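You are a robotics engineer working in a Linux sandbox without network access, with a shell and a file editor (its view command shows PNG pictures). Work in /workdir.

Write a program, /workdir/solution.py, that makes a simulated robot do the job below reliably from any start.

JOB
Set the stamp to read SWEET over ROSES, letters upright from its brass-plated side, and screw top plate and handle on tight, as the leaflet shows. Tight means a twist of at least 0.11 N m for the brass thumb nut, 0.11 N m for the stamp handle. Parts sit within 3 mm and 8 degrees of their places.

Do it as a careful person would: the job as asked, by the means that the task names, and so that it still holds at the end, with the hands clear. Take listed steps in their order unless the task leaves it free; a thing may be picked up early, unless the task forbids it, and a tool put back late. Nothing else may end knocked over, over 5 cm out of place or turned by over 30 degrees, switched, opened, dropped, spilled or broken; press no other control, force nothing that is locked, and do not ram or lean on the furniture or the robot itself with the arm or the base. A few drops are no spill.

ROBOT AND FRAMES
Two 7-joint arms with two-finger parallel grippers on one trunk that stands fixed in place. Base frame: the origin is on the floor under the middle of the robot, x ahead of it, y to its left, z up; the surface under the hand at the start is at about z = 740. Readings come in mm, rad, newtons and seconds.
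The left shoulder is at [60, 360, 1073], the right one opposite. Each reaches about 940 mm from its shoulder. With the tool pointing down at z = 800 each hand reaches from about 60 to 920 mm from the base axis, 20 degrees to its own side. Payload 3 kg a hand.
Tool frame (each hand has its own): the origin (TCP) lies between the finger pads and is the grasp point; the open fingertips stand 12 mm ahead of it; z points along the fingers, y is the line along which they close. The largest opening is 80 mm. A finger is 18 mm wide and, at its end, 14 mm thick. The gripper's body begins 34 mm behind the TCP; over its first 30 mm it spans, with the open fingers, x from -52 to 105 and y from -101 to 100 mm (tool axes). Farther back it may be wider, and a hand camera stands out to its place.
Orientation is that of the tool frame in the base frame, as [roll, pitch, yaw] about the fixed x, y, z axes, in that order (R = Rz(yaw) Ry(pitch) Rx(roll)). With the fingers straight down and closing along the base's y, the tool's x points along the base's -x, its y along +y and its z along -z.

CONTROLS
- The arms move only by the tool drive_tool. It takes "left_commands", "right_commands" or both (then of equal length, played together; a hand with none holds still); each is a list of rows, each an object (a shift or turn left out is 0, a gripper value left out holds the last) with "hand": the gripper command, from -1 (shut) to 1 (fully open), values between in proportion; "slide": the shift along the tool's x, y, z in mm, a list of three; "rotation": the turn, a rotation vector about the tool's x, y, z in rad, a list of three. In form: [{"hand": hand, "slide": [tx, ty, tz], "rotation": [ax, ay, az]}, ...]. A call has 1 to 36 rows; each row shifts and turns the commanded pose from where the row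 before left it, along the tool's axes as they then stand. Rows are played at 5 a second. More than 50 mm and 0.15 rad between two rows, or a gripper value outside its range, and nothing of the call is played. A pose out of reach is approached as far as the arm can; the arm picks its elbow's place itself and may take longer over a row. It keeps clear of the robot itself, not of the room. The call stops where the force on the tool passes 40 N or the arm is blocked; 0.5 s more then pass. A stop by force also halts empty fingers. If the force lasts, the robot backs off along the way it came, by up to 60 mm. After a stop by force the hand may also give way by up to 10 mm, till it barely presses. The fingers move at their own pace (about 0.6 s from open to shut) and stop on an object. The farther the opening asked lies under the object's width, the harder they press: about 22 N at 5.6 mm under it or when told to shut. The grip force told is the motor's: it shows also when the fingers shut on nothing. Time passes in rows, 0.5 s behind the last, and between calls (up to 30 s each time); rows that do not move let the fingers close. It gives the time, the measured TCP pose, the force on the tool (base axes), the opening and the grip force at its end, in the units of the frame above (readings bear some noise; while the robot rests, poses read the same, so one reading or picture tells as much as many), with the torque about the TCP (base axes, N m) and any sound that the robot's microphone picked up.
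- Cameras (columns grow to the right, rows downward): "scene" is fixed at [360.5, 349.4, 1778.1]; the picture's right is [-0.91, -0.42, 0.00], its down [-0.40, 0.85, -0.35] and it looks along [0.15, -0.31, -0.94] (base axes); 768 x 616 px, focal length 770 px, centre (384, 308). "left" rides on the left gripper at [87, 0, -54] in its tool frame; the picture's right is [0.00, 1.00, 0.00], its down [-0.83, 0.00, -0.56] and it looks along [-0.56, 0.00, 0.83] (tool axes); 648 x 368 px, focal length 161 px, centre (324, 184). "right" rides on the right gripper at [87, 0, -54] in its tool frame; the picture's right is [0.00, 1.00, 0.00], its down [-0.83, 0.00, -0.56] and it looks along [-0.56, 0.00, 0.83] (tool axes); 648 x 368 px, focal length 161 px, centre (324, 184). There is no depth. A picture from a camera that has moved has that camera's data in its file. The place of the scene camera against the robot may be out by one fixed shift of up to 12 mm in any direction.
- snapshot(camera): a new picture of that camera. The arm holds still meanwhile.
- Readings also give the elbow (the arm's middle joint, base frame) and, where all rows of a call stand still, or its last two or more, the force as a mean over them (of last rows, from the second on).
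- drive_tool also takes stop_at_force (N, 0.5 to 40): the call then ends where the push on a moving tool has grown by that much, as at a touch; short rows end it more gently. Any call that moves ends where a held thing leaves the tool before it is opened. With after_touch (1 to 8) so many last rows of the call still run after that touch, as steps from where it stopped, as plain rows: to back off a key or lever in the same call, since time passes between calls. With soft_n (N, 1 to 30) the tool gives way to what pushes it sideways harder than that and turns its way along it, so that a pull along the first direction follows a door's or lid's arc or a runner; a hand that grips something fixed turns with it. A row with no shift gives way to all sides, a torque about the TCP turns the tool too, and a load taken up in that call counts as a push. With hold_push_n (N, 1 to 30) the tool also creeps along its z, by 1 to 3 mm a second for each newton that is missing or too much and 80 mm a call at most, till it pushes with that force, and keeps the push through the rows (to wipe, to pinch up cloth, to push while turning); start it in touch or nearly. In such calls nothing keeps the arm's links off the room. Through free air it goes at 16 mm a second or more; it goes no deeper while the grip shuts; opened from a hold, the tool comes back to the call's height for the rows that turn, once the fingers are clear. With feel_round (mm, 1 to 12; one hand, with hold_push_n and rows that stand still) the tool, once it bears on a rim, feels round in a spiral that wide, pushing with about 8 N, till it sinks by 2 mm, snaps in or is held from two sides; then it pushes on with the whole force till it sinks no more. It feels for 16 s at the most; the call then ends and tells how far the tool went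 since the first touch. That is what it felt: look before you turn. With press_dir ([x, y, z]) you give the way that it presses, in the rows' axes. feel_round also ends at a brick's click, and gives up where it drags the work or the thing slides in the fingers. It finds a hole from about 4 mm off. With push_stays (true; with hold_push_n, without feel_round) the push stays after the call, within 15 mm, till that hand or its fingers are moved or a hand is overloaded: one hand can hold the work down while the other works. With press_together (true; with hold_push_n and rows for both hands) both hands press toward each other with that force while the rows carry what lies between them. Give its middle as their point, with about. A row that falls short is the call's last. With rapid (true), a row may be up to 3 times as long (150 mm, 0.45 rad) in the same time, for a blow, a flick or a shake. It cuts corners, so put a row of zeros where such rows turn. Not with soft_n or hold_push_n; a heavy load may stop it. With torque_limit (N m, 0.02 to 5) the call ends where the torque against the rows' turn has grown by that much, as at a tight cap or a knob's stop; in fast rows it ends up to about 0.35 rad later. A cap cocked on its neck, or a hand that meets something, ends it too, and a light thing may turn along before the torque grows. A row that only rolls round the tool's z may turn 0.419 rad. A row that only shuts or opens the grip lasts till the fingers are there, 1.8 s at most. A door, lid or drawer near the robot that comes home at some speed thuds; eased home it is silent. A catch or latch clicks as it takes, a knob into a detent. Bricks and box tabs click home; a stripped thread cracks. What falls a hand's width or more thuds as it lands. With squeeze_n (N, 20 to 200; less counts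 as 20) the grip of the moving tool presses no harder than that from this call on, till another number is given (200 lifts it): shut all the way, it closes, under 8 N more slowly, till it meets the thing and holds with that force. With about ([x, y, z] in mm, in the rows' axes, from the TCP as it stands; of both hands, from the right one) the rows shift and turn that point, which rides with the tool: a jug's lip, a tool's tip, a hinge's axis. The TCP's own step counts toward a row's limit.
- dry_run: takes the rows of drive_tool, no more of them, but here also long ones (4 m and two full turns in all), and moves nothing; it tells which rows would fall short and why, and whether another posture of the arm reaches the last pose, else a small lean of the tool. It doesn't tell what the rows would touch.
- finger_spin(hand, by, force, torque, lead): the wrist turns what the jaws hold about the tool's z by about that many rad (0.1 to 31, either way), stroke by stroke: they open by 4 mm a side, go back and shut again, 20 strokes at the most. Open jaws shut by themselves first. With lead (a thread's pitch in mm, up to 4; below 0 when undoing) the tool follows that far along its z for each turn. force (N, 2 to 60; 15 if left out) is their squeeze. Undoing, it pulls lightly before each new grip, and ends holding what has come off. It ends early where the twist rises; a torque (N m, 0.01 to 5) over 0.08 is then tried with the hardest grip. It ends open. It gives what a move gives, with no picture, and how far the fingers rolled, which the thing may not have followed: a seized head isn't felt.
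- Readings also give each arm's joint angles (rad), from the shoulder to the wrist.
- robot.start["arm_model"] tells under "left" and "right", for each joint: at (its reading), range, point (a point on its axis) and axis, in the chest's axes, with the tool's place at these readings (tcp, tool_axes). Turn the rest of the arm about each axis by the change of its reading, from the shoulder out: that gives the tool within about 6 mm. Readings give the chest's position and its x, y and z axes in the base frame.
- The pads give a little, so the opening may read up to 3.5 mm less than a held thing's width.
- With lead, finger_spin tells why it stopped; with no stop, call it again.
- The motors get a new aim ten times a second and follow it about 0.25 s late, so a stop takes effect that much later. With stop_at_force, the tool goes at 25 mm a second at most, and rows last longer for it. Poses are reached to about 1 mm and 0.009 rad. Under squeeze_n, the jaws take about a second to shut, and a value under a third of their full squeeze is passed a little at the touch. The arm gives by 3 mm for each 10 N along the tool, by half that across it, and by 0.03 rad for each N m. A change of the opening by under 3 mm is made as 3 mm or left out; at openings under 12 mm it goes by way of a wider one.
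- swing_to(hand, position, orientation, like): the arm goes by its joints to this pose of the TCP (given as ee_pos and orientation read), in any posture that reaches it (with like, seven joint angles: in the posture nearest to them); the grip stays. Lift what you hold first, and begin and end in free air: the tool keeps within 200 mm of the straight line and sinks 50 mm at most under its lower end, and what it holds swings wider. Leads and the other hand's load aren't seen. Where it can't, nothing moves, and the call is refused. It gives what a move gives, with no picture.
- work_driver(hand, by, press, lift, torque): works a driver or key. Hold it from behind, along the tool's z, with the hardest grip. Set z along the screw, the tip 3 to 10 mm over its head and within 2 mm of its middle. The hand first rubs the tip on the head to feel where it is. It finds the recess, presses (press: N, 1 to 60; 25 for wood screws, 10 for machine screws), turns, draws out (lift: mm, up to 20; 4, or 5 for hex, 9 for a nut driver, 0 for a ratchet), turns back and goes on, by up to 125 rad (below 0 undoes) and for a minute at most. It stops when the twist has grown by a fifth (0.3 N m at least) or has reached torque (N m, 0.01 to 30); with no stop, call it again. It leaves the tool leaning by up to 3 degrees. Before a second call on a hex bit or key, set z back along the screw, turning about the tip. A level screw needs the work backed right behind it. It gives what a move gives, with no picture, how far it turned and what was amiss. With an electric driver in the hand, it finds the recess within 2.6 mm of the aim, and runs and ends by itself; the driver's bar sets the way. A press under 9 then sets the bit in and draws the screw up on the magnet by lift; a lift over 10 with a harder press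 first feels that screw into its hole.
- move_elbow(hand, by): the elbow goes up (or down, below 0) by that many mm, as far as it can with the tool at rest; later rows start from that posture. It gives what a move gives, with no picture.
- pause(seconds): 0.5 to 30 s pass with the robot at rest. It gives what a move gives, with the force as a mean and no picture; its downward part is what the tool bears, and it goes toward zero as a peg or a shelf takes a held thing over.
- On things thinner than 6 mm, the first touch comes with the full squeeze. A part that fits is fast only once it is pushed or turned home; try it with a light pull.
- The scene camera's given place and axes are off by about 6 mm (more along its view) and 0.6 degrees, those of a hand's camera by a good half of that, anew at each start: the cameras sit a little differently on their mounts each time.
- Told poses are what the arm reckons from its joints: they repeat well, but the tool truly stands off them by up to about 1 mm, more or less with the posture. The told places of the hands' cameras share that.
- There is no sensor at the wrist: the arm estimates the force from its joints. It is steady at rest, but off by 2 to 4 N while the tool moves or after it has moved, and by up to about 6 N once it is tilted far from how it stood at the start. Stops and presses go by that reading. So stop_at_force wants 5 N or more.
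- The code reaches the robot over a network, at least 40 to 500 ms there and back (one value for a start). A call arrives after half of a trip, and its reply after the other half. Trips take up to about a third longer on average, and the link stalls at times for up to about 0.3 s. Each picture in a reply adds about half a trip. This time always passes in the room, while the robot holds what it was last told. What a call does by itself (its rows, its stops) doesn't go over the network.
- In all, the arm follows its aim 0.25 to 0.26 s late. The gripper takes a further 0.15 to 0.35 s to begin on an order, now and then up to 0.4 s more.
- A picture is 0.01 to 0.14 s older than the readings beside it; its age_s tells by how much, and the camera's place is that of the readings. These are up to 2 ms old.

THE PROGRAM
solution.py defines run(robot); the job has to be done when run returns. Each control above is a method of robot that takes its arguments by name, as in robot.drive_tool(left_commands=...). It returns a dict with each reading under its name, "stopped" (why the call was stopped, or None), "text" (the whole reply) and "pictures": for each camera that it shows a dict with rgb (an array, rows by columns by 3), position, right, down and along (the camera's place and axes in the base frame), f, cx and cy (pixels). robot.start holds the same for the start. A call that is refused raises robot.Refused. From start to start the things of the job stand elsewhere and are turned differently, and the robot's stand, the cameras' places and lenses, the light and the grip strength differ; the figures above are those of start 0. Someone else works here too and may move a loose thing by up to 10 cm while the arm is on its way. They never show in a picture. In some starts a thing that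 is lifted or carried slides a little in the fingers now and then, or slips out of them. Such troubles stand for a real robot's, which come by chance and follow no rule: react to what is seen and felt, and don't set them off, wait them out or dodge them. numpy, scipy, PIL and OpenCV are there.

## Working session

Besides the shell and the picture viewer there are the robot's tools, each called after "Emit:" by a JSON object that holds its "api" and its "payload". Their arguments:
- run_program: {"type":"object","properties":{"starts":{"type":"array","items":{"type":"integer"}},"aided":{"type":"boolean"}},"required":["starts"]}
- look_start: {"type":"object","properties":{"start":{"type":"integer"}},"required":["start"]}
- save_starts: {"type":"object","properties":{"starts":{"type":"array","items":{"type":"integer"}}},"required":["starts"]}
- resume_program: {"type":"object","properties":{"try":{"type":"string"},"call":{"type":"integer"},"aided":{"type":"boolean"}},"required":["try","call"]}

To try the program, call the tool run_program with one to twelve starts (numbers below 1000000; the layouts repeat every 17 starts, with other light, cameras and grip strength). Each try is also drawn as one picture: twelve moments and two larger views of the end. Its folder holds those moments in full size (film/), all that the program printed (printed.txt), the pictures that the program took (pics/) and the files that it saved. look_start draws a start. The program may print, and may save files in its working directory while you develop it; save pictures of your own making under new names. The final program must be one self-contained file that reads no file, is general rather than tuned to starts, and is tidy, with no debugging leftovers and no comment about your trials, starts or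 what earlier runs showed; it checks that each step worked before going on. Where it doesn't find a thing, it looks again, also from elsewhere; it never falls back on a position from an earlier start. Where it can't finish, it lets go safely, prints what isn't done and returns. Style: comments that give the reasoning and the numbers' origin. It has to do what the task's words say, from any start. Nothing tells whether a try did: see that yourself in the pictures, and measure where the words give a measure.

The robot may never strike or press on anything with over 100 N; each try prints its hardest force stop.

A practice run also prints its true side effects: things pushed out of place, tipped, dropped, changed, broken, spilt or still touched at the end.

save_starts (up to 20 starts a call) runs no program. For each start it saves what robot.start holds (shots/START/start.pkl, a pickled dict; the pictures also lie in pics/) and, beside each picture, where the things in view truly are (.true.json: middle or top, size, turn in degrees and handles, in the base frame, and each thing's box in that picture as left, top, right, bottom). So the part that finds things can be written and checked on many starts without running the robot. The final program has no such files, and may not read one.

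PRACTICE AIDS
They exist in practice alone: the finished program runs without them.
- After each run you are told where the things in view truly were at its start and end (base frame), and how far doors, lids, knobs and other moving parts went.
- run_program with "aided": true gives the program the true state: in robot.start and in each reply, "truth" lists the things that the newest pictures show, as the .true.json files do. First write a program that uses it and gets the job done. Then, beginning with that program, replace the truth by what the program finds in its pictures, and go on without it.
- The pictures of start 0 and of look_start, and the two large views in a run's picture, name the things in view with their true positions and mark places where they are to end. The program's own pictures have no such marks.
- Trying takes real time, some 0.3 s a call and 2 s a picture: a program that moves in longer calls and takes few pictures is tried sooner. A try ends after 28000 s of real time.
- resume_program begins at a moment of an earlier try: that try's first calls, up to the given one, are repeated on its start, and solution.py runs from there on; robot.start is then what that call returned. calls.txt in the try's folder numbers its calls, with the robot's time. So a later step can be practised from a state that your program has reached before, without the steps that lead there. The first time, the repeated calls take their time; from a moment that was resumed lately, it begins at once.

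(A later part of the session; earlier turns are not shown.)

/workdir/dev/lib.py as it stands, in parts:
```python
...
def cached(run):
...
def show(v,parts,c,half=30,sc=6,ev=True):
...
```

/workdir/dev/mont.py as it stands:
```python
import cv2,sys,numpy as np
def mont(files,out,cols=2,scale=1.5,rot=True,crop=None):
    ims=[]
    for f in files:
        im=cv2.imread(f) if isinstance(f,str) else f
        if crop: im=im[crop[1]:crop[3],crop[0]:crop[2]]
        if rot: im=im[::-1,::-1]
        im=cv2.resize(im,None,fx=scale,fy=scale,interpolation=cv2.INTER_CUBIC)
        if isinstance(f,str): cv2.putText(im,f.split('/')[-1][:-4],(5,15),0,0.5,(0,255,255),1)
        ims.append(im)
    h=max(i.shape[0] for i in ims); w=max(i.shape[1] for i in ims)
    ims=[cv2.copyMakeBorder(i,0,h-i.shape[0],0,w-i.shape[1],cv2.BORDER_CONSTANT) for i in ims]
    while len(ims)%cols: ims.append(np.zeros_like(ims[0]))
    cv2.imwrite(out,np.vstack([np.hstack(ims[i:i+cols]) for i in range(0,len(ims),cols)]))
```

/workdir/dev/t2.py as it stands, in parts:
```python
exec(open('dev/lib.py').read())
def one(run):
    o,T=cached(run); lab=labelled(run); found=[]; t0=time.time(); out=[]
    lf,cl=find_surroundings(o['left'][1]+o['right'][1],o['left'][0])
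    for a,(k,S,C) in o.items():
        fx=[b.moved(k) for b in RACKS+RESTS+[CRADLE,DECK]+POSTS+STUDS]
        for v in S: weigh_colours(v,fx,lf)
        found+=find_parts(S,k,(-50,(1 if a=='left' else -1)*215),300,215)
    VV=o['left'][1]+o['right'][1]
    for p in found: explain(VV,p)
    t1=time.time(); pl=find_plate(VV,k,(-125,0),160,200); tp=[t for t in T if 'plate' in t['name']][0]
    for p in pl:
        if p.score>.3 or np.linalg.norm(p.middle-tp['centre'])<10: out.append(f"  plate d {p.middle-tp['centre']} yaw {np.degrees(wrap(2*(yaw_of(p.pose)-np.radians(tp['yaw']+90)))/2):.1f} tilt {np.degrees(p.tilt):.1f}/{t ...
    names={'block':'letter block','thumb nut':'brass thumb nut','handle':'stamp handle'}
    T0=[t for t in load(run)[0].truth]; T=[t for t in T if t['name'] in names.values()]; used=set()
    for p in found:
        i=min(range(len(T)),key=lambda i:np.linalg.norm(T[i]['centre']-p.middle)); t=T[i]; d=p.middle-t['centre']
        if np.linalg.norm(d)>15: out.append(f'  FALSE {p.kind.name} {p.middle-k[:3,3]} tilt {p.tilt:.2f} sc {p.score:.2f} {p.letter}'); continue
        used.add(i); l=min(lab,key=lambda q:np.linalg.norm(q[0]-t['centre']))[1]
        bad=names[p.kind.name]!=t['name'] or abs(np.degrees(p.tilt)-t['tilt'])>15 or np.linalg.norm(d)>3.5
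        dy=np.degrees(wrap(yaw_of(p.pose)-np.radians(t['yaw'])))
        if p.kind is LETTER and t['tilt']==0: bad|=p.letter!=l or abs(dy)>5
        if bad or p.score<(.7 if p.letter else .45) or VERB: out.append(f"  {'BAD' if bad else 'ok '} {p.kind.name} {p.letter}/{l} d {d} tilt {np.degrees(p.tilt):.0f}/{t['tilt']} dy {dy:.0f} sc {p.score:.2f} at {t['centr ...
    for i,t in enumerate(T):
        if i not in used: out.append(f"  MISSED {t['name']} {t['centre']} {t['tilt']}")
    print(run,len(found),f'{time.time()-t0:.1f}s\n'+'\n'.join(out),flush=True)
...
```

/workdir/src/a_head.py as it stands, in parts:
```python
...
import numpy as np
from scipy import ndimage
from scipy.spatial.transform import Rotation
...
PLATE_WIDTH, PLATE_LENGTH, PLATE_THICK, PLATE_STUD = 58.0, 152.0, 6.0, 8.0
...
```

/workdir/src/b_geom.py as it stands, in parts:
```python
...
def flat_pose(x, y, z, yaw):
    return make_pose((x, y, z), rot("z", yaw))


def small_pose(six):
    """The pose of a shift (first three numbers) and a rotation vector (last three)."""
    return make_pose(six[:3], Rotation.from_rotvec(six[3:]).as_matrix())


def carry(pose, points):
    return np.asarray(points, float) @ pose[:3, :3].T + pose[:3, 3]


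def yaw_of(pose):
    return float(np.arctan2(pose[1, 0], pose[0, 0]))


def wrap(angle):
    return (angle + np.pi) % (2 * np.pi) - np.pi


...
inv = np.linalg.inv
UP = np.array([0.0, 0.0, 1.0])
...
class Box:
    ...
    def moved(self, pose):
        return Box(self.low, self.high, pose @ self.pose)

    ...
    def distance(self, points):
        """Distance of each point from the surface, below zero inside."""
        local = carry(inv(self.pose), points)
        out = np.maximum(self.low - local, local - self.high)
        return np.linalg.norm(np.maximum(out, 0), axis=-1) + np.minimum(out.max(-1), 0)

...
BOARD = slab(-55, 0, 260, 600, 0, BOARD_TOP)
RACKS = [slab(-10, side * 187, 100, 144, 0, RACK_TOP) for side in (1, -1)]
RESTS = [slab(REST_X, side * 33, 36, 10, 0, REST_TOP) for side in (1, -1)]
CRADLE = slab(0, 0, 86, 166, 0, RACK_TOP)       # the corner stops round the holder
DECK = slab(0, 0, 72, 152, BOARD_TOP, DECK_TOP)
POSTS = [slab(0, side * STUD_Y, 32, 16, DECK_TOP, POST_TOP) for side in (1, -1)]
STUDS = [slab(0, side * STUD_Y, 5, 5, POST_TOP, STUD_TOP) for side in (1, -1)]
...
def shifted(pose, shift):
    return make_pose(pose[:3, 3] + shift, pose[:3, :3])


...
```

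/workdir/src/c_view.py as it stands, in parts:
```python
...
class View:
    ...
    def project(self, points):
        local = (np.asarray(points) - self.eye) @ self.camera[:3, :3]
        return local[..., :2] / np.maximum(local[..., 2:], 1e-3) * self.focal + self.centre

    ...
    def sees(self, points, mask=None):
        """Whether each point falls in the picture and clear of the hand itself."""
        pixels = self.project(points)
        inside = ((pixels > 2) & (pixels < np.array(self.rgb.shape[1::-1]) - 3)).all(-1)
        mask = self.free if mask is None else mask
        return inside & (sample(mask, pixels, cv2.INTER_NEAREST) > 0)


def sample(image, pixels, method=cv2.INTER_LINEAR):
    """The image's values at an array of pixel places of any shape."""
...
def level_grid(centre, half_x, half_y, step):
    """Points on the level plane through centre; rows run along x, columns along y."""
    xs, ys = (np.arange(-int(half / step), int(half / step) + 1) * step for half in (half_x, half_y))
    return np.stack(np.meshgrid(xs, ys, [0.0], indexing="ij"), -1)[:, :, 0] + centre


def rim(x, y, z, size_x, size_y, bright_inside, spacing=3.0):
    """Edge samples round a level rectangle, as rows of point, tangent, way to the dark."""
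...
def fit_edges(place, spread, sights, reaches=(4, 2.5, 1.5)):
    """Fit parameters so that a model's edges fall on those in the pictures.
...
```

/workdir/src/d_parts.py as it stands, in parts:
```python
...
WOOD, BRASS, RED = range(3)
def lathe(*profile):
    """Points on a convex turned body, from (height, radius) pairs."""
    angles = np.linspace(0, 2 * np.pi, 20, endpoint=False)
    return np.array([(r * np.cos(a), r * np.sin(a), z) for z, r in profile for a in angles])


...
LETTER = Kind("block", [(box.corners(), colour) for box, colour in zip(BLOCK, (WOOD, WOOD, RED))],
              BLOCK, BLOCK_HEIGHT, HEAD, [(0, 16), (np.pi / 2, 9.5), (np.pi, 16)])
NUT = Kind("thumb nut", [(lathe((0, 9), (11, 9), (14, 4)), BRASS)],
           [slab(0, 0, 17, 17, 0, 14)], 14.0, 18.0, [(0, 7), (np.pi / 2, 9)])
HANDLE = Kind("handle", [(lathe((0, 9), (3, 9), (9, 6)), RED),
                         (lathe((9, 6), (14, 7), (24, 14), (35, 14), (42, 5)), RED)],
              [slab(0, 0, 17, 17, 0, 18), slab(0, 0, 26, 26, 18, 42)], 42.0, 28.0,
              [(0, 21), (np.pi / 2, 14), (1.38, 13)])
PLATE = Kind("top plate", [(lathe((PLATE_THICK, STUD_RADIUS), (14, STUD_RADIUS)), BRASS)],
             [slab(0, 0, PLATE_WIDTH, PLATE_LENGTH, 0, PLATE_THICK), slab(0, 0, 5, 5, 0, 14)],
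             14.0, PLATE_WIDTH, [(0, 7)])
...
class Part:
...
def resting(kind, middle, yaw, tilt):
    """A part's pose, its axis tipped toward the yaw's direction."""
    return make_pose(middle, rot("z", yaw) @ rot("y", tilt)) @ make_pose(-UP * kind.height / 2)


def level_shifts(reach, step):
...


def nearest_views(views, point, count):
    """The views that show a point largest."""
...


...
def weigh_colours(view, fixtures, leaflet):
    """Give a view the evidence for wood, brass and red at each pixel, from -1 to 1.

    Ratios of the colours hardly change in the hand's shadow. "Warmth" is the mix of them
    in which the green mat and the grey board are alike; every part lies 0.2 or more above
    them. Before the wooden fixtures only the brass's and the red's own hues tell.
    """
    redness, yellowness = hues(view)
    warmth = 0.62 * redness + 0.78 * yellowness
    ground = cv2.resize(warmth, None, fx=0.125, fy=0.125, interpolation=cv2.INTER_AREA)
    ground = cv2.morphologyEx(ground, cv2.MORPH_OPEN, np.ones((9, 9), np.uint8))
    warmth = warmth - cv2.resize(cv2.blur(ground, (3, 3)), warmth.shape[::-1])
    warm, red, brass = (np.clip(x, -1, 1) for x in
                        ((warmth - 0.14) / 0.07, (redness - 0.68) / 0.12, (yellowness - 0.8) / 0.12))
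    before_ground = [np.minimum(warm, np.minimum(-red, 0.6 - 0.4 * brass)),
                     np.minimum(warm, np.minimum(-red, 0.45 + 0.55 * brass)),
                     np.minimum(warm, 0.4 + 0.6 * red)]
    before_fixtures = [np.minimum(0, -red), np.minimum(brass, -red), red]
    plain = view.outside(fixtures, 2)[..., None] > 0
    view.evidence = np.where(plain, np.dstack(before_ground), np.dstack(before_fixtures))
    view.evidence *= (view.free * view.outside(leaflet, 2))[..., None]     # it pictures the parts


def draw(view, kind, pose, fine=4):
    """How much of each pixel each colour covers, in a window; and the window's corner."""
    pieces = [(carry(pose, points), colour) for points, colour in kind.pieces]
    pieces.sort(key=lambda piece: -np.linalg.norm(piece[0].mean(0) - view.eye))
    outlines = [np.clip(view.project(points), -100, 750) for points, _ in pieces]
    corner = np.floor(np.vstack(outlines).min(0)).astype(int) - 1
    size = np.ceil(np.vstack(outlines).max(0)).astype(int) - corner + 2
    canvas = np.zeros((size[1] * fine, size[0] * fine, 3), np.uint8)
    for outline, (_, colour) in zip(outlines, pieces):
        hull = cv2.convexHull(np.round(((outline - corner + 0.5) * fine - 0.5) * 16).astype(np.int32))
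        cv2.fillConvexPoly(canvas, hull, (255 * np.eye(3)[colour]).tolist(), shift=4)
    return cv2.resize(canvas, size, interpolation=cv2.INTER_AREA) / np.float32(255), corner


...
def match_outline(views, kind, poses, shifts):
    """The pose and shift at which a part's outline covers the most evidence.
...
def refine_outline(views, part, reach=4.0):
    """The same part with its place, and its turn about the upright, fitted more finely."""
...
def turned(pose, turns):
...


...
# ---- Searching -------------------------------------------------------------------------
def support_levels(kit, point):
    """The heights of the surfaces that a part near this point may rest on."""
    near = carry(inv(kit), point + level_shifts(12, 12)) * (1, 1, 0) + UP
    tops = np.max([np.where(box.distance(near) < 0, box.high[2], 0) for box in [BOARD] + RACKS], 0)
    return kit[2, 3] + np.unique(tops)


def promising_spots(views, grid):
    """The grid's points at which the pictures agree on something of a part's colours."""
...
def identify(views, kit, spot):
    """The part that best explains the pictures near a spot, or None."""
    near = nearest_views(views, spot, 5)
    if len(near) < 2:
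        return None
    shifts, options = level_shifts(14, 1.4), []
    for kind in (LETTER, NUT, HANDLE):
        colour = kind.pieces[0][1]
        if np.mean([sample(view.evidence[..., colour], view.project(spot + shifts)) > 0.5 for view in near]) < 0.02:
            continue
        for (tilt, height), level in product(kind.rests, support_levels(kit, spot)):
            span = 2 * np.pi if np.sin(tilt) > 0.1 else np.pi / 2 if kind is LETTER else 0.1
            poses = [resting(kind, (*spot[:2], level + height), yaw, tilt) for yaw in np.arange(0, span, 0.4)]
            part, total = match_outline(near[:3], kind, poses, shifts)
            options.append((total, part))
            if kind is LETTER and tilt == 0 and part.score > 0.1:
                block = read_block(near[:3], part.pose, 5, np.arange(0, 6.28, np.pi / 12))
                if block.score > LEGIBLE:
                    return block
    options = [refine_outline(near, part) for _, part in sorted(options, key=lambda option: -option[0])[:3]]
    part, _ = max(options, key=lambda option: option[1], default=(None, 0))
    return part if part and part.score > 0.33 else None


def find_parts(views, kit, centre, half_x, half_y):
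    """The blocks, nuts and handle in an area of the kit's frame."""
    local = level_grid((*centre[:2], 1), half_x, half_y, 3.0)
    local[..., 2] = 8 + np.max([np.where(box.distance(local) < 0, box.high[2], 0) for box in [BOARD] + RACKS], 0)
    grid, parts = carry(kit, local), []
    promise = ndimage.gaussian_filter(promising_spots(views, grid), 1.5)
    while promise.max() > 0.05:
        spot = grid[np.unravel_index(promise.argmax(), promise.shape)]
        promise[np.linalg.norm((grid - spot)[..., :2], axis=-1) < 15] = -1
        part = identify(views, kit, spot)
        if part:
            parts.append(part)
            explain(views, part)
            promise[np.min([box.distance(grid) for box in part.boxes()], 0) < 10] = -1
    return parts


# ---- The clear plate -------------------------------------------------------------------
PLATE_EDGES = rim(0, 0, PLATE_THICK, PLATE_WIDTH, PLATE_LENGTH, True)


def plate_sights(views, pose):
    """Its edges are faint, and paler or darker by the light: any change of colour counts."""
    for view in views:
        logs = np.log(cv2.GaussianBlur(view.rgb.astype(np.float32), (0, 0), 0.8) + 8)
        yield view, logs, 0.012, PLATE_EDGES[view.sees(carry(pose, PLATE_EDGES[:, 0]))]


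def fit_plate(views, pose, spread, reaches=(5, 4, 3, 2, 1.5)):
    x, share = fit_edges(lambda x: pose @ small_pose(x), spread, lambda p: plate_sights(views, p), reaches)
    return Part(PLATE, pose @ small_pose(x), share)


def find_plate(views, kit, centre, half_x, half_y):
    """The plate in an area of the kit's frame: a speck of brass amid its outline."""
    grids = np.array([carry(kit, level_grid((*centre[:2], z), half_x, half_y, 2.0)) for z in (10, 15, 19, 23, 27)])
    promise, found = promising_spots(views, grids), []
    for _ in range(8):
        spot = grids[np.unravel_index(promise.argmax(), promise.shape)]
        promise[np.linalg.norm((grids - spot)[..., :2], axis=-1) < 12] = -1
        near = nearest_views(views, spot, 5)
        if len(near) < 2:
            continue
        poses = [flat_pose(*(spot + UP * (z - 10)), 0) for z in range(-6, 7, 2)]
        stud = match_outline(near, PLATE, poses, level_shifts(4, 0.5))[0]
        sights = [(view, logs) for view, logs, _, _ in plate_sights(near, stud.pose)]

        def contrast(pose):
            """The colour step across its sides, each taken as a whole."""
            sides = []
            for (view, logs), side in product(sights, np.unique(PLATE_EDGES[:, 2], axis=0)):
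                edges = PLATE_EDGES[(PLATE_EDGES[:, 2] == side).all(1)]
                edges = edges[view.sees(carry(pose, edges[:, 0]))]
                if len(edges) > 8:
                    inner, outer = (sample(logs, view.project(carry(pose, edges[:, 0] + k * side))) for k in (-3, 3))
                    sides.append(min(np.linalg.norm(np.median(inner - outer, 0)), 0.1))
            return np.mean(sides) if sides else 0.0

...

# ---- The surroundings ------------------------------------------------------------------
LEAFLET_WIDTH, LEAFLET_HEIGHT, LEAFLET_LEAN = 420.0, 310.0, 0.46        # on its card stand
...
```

View /workdir/viz/a.png

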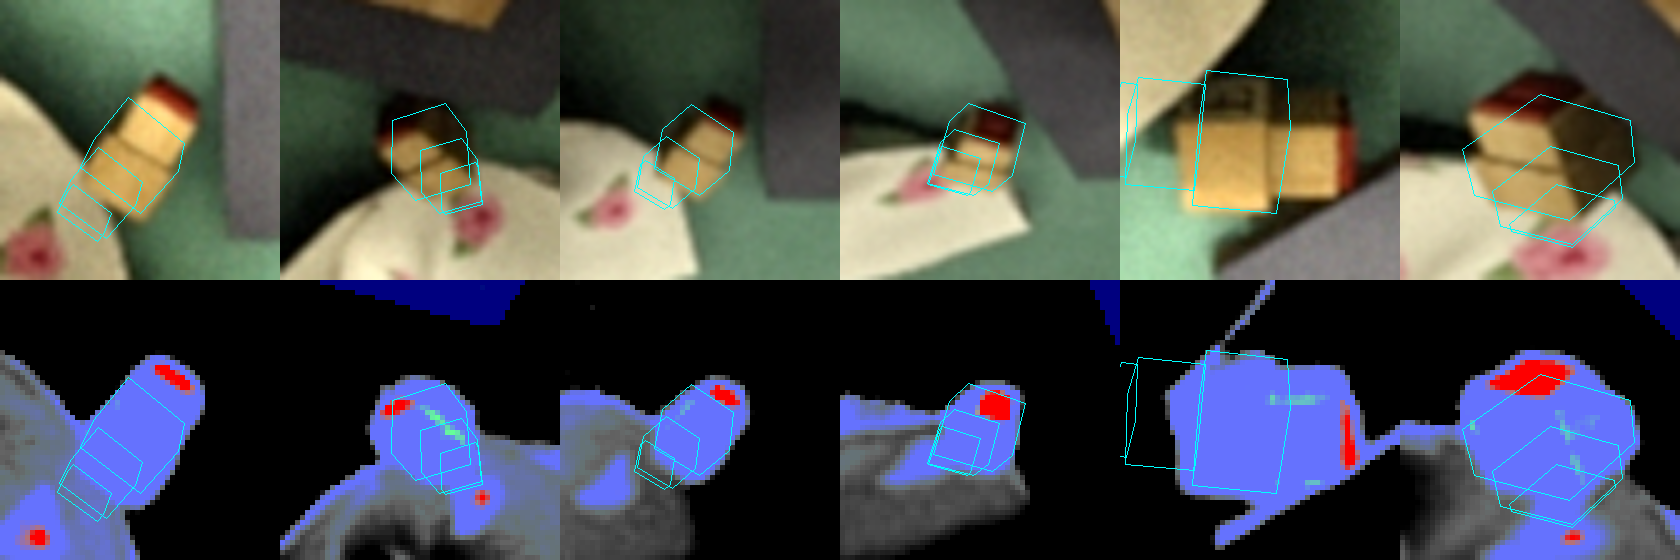

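```bash
cd /workdir; export OMP_NUM_THREADS=1 OPENBLAS_NUM_THREADS=1; python3 - <<'E'
s=open('src/d_parts.py').read()
a=s.index("    warm, red, brass = (np.clip"); b=s.index("    plain = view.outside")
s=s[:a]+'''    halfway = np.maximum(0.45 * cv2.dilate(warmth, np.ones((5, 5), np.uint8)), 0.14)    # up a blurred edge
    warm, red, deep_red, brass = (np.clip(x / 0.1, -1, 1) for x in
                                  (warmth - halfway, redness - 0.52, redness - 0.72, yellowness - 0.8))
    before_ground = [np.minimum(warm, np.minimum(-red, 0.6 - 0.4 * brass)),
                     np.minimum(warm, np.minimum(-red, 0.45 + 0.55 * brass)),
                     np.minimum(warm, 0.3 + 0.7 * red)]
    before_fixtures = [np.minimum(0, -deep_red), np.minimum(brass, -red), deep_red]
'''+s[b:]
s=s.replace("    return cv2.resize(canvas, size, interpolation=cv2.INTER_AREA) / np.float32(255), corner",
"    weights = np.float32([1, 1, 3 if kind is LETTER else 1])        # the rubber tells the ends apart\n    return cv2.resize(canvas, size, interpolation=cv2.INTER_AREA) * weights / 255, corner")
s=s.replace("    part, _ = max(options, key=lambda option: option[1], default=(None, 0))",
"""    # A nut's outline is much the same on its side, where it seldom comes to rest.
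    part, _ = max(options, key=lambda o: o[1] * (0.8 if o[0].kind is NUT and o[0].tilt > 1 else 1), default=(None, 0))""")
a=s.index("# ---- The clear plate"); b=s.index("# ---- The surroundings")
s=s[:a]+'''# ---- The clear plate -------------------------------------------------------------------
PLATE_EDGES = rim(0, 0, PLATE_THICK, PLATE_WIDTH, PLATE_LENGTH, True)


def colour_logs(view):
    return np.log(cv2.GaussianBlur(view.rgb.astype(np.float32), (0, 0), 0.8) + 8)


def plate_sights(views, pose):
    """Its edges are faint, and paler or darker by the light: any change of colour counts."""
    for view in views:
        edges = PLATE_EDGES.copy()
        facing = ((carry(inv(pose), view.eye) - edges[:, 0]) * edges[:, 2]).sum(1) > 0
        edges[facing, 0, 2] = LOWZ
        yield view, colour_logs(view), 0.012, edges[view.sees(carry(pose, edges[:, 0]))]


def laid_down(kit, pose):
    """The plate's pose at this place and turn, come to rest on whatever fixtures are there."""
    flat = flat_pose(*pose[:2, 3], kit[2, 3], yaw_of(pose))
    under = level_grid((0, 0, 1), PLATE_WIDTH / 2, PLATE_LENGTH / 2, 1.9).reshape(-1, 3)
    floor = top_of([BOARD, CRADLE] + RACKS + RESTS, carry(inv(kit) @ flat, under))
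    # Its middle sinks as low as it can while no point is under the floor.
    slope_x, slope_y, z = optimize.linprog((0, 0, 1), -under, -floor, bounds=(None, None)).x
    return flat @ small_pose([0, 0, z, np.arctan(slope_y), -np.arctan(slope_x), 0])


def fit_plate(views, kit, pose):
    """The plate lying near a pose; its score is the share of its edges that show."""
    for reaches in ((5, 4, 3), (3, 2, 1.5)):
        pose = laid_down(kit, pose)
        x, share = fit_edges(lambda x: pose @ flat_pose(x[0], x[1], 0, x[2]), (3, 3, 0.06),
                             lambda p: plate_sights(views, p), reaches)
        pose = pose @ flat_pose(x[0], x[1], 0, x[2])
    return Part(PLATE, laid_down(kit, pose), share)


def outline_contrast(views, images, pose):
    """The mean colour step across the plate's sides, each taken as a whole."""
    steps = [0.0]
    for (view, image), out in product(zip(views, images), np.unique(PLATE_EDGES[:, 2], axis=0)):
        side = PLATE_EDGES[(PLATE_EDGES[:, 2] == out).all(1), 0]
        side = side[view.sees(carry(pose, side))]
        if len(side) > 8:
            inner, outer = (sample(image, view.project(carry(pose, side + k * out))) for k in (-3, 3))
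            steps.append(min(np.linalg.norm(np.median(inner - outer, 0)), 0.1))
    return np.mean(steps)


def find_plate(views, kit, centre, half_x, half_y):
    """The plate in an area of the kit's frame, by its stud amid its outline; or None."""
    local = np.array([level_grid((*centre[:2], z), half_x, half_y, 2.0) for z in (10, 15, 19, 23, 27)])
    grids = carry(kit, local)
    promise = np.where(CRADLE.distance(local * (1, 1, 0)) > 15, promising_spots(views, grids), -1)
    found = []
    for _ in range(6):
        spot = grids[np.unravel_index(promise.argmax(), promise.shape)]
        promise[np.linalg.norm((grids - spot)[..., :2], axis=-1) < 12] = -1
        near = nearest_views(views, spot, 5)
        if len(near) >= 2:
            heights = [flat_pose(*(spot + UP * (z - 10)), 0) for z in range(-6, 7, 2)]
            stud = match_outline(near, PLATE, heights, level_shifts(4, 0.5))[0]
            images = [colour_logs(view) for view in near]
            guess = max(turned(stud.pose, np.radians(np.arange(0, 180, 3))),
                        key=lambda pose: outline_contrast(near, images, pose))
            plate = fit_plate(near, kit, guess)
            plate.debug=(stud.score, np.linalg.norm(plate.middle - stud.middle)/100)
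            if np.linalg.norm(plate.middle - stud.middle) < 6:
                found.append(plate)
    return found


'''+s[b:]
s=s.replace('''def support_levels(kit, point):
    """The heights of the surfaces that a part near this point may rest on."""
    near = carry(inv(kit), point + level_shifts(12, 12)) * (1, 1, 0) + UP
    tops = np.max([np.where(box.distance(near) < 0, box.high[2], 0) for box in [BOARD] + RACKS], 0)
    return kit[2, 3] + np.unique(tops)
''','''def top_of(boxes, points):
    """The height of the highest of the upright boxes over or under each point."""
    return np.max([((points >= box.low) & (points <= box.high))[..., :2].all(-1) * box.high[2]
                   for box in boxes], 0)


def support_levels(kit, point):
    """The heights of the surfaces that a part near this point may rest on."""
    return kit[2, 3] + np.unique(top_of([BOARD] + RACKS, carry(inv(kit), point + level_shifts(12, 12))))
''')
s=s.replace("8 + np.max([np.where(box.distance(local) < 0, box.high[2], 0) for box in [BOARD] + RACKS], 0)","8 + top_of([BOARD] + RACKS, local)")
s=s.replace("PLATE_EDGES = rim","LOWZ=0\nPLATE_EDGES = rim")
open('src/d_parts.py','w').write(s)
s=open('src/a_head.py').read().replace("from scipy import ndimage","from scipy import ndimage, optimize"); open('src/a_head.py','w').write(s)
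s=open('dev/t2.py').read()
s=s.replace("    names=","""    global LOWZ
    for v in nearest_views(o['left'][2]+o['right'][2],np.array(tp['centre']),1):
      for LOWZ in (0,3,6):
        p=fit_plate([v],v.kit,shifted(pl[0].pose,(2,-2,0))); out.append(f"  hover {LOWZ} d {p.middle-tp['centre']} yaw {np.degrees(wrap(2*(yaw_of(p.pose)-np.radians(tp['yaw']+90)))/2):.1f} tilt {np.degrees(p.tilt):.1f} sh {p.score:.2f}")
    LOWZ=0
    names=""")
open('dev/t2.py','w').write(s)
E
python3 dev/t2.py 011_start{34,36,40,39,43,44}
```

```text
011_start34 12 8.9s
  plate d [1.23 0.42 0.39] yaw 0.0 tilt 0.0/0 sh 0.61 [-31.52   0.26] 2.3s
  hover 0 d [1.59 0.29 0.73] yaw 0.1 tilt 0.0 sh 0.99
  hover 3 d [1.16 0.31 0.73] yaw 0.9 tilt 0.0 sh 0.80
  hover 6 d [1.37 0.28 0.73] yaw 0.0 tilt 0.0 sh 1.00
  MISSED brass thumb nut [470.0, -58.0, 747.0] 0
011_start36 13 9.0s
  plate d [ 0.29  0.03 -1.96] yaw 0.1 tilt 4.6/5 sh 0.63 [-12.82   0.81] 2.2s
  hover 0 d [ 1.75  0.08 -1.94] yaw -1.2 tilt 4.6 sh 0.77
  hover 3 d [ 1.33  0.01 -1.93] yaw -0.6 tilt 4.6 sh 0.83
  hover 6 d [ 0.53 -0.06 -1.96] yaw -0.3 tilt 4.6 sh 0.86
  ok  thumb nut None/S d [ 0.13  0.35 -0.58] tilt 0/0 dy -57 sc 0.39 at [746.0, 298.0, 747.0]
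011_start39 13 8.1s
  plate d [ 0.31  0.31 -0.45] yaw -0.2 tilt 0.0/0 sh 0.62 [-27.58   0.33] 2.1s
  hover 0 d [ 2.95  0.28 -0.45] yaw 0.0 tilt 0.0 sh 0.63
  hover 3 d [ 1.47  0.24 -0.45] yaw 0.0 tilt 0.0 sh 0.67
  hover 6 d [ 0.18  0.25 -0.45] yaw 0.0 tilt 0.0 sh 1.00
  ok  thumb nut None/T d [ 2.04 -0.97  0.06] tilt 0/0 dy 31 sc 0.35 at [780.0, 236.0, 747.0]
  ok  thumb nut None/E d [1.35 0.11 0.06] tilt 0/0 dy 22 sc 0.34 at [518.0, 164.0, 756.0]
011_start40 11 9.1s
  plate d [ 41.03 175.71  -4.05] yaw -8.1 tilt 6.5/0 sh 0.36 [91.83  4.36] 2.1s
  plate d [ 34.59 168.92  -8.38] yaw -0.9 tilt 0.0/0 sh 0.42 [61.29  2.71] 2.1s
  plate d [ 0.01  0.37 -0.38] yaw -0.0 tilt 0.0/0 sh 0.55 [-20.19   0.29] 2.1s
  hover 0 d [ 45.54 172.98  -3.08] yaw -11.1 tilt 6.5 sh 0.51
  hover 3 d [ 45.19 172.87  -3.11] yaw -11.4 tilt 6.4 sh 0.54
  hover 6 d [ 44.67 173.11  -3.14] yaw -11.2 tilt 6.5 sh 0.57
  MISSED brass thumb nut [621.0, 421.0, 756.0] 0
  MISSED brass thumb nut [684.0, 316.0, 756.0] 0
011_start43 12 7.6s
  plate d [ 0.21 -0.11 -0.52] yaw -0.2 tilt 13.2/13 sh 0.72 [-12.53   0.99] 2.1s
  hover 0 d [-0.37  0.5   0.01] yaw -0.2 tilt 13.2 sh 0.88
  hover 3 d [-0.37  0.79  0.01] yaw -0.2 tilt 13.2 sh 0.88
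  hover 6 d [-0.37  1.08  0.01] yaw -0.2 tilt 13.2 sh 0.88
  ok  thumb nut None/S d [-1.16  0.82 -0.48] tilt 0/0 dy 174 sc 0.40 at [635.0, 270.0, 756.0]
  MISSED brass thumb nut [787.0, 102.0, 756.0] 0
  MISSED stamp handle [583.0, -237.0, 763.0] 89
  MISSED stamp handle [629.0, -213.0, 762.0] 79
011_start44 13 8.4s
  plate d [-0.12 -0.02 -1.28] yaw -0.2 tilt 0.0/0 sh 0.59 [-30.85   0.53] 2.1s
  hover 0 d [ 0.22 -0.36 -1.09] yaw 0.0 tilt 0.0 sh 1.00
  hover 3 d [-1.08 -0.34 -1.09] yaw 0.0 tilt 0.0 sh 0.62
  hover 6 d [ 0.24 -0.37 -1.09] yaw -0.1 tilt 0.0 sh 0.99
  ok  thumb nut None/E d [ 0.07  1.81 -1.28] tilt 0/0 dy -99 sc 0.39 at [450.0, -135.0, 747.0]
```

```bash
cd /workdir; export OMP_NUM_THREADS=1 OPENBLAS_NUM_THREADS=1; python3 - <<'E'
s=open('src/d_parts.py').read()
s=s.replace("LOWZ=0\n","").replace('''        edges = PLATE_EDGES.copy()
        facing = ((carry(inv(pose), view.eye) - edges[:, 0]) * edges[:, 2]).sum(1) > 0
        edges[facing, 0, 2] = LOWZ
        yield view, colour_logs(view), 0.012, edges[view.sees(carry(pose, edges[:, 0]))]''','''        yield view, colour_logs(view), 0.012, PLATE_EDGES[view.sees(carry(pose, PLATE_EDGES[:, 0]))]''')
open('src/d_parts.py','w').write(s)
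s=open('dev/t2.py').read(); a=s.index("    global LOWZ"); b=s.index("    names="); open('dev/t2.py','w').write(s[:a]+s[b:])
exec(open('dev/lib.py').read())
ims=[];i2=[]
for run in (40,34,43):
    o,T=cached(f'011_start{run}'); 
    VV=[v for a,(k,S,C) in o.items() for v in S+C]
    for name,L in (('brass thumb nut',ims),('stamp handle',i2)):
      t=[t for t in T if t['name']==name][0]; c=np.array(t['centre'])
      for v in nearest_views(VV,c,4):
        weigh_colours(v,[b.moved(v.kit) for b in RACKS+RESTS+[CRADLE,DECK]+POSTS+STUDS],[])
        if 'nut' in name: p=refine_outline([v],Part(NUT,resting(NUT,c,0,0)))[0]
        else: p=refine_outline([v],match_outline([v],HANDLE,[resting(HANDLE,c,y,np.radians(t['tilt'])) for y in np.arange(0,6.3,.2)],level_shifts(4,1))[0])[0]
        L.append(show(v,[p],c,*((20,4) if 'nut' in name else (40,2))))
mont(ims+i2,'viz/a.png',12,1,rot=False)
E
```

```text
(no output)
```

View /workdir/viz/a.png

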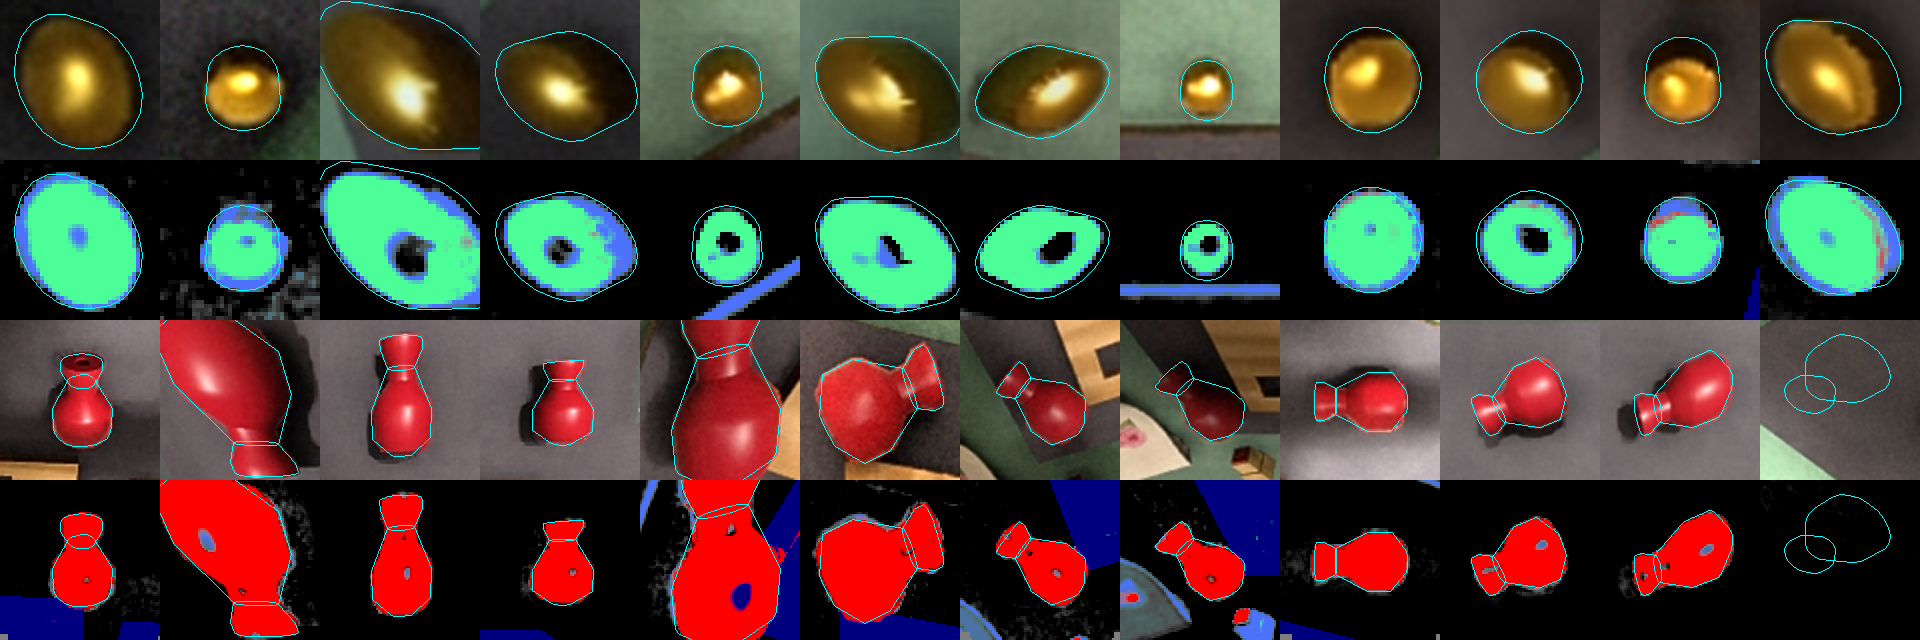

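```bash
cd /workdir; export OMP_NUM_THREADS=1 OPENBLAS_NUM_THREADS=1; python3 - <<'E'
s=open('src/d_parts.py').read()
s=s.replace("np.maximum(0.45 * cv2.dilate(warmth, np.ones((5, 5), np.uint8)), 0.14)    # up a blurred edge","np.clip(0.45 * cv2.dilate(warmth, np.ones((5, 5), np.uint8)), 0.14, 0.33)   # up a blurred edge")
s=s.replace("lathe((0, 9), (11, 9), (14, 4))","lathe((0, 8.7), (10.5, 8.7), (14, 3))")
s=s.replace("    view.evidence *= (view.free","    view.evidence[..., BRASS] = ndimage.grey_closing(view.evidence[..., BRASS], 7)     # its gleam\n    view.evidence *= (view.free")
s=s.replace("np.minimum(-red, 0.45 + 0.55 * brass)","np.minimum(-deep_red, 0.55 + 0.45 * brass)")
open('src/d_parts.py','w').write(s)
s=open('dev/t2.py').read().replace("(.7 if p.letter else .45)","(.7 if p.letter else .55)"); open('dev/t2.py','w').write(s)
E
python3 dev/t2.py 011_start{34,36,40,39,43,44}
```

```text
011_start36 13 9.4s
  plate d [ 0.22 -0.08 -1.96] yaw 0.1 tilt 4.6/5 sh 0.70 [8.81 0.5 ] 2.4s
011_start34 13 10.0s
  plate d [1.13 0.55 0.39] yaw 0.0 tilt 0.0/0 sh 0.69 [-11.43   0.1 ] 2.5s
011_start39 13 9.8s
  plate d [ 0.3   0.06 -0.45] yaw -0.2 tilt 0.0/0 sh 0.74 [-10.13   0.37] 2.4s
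011_start40 13 11.2s
  plate d [-0.   -0.16 -0.38] yaw -0.1 tilt 0.0/0 sh 0.62 [-2.88  0.29] 2.5s
011_start43 13 8.5s
  plate d [-0.06  0.31 -0.52] yaw -0.1 tilt 13.2/13 sh 0.76 [9.1  0.86] 2.0s
  MISSED stamp handle [583.0, -237.0, 763.0] 89
  MISSED stamp handle [629.0, -213.0, 762.0] 79
011_start44 13 9.3s
  plate d [-0.13  0.25 -1.28] yaw -0.2 tilt 0.0/0 sh 0.67 [-16.     0.33] 2.0s
```

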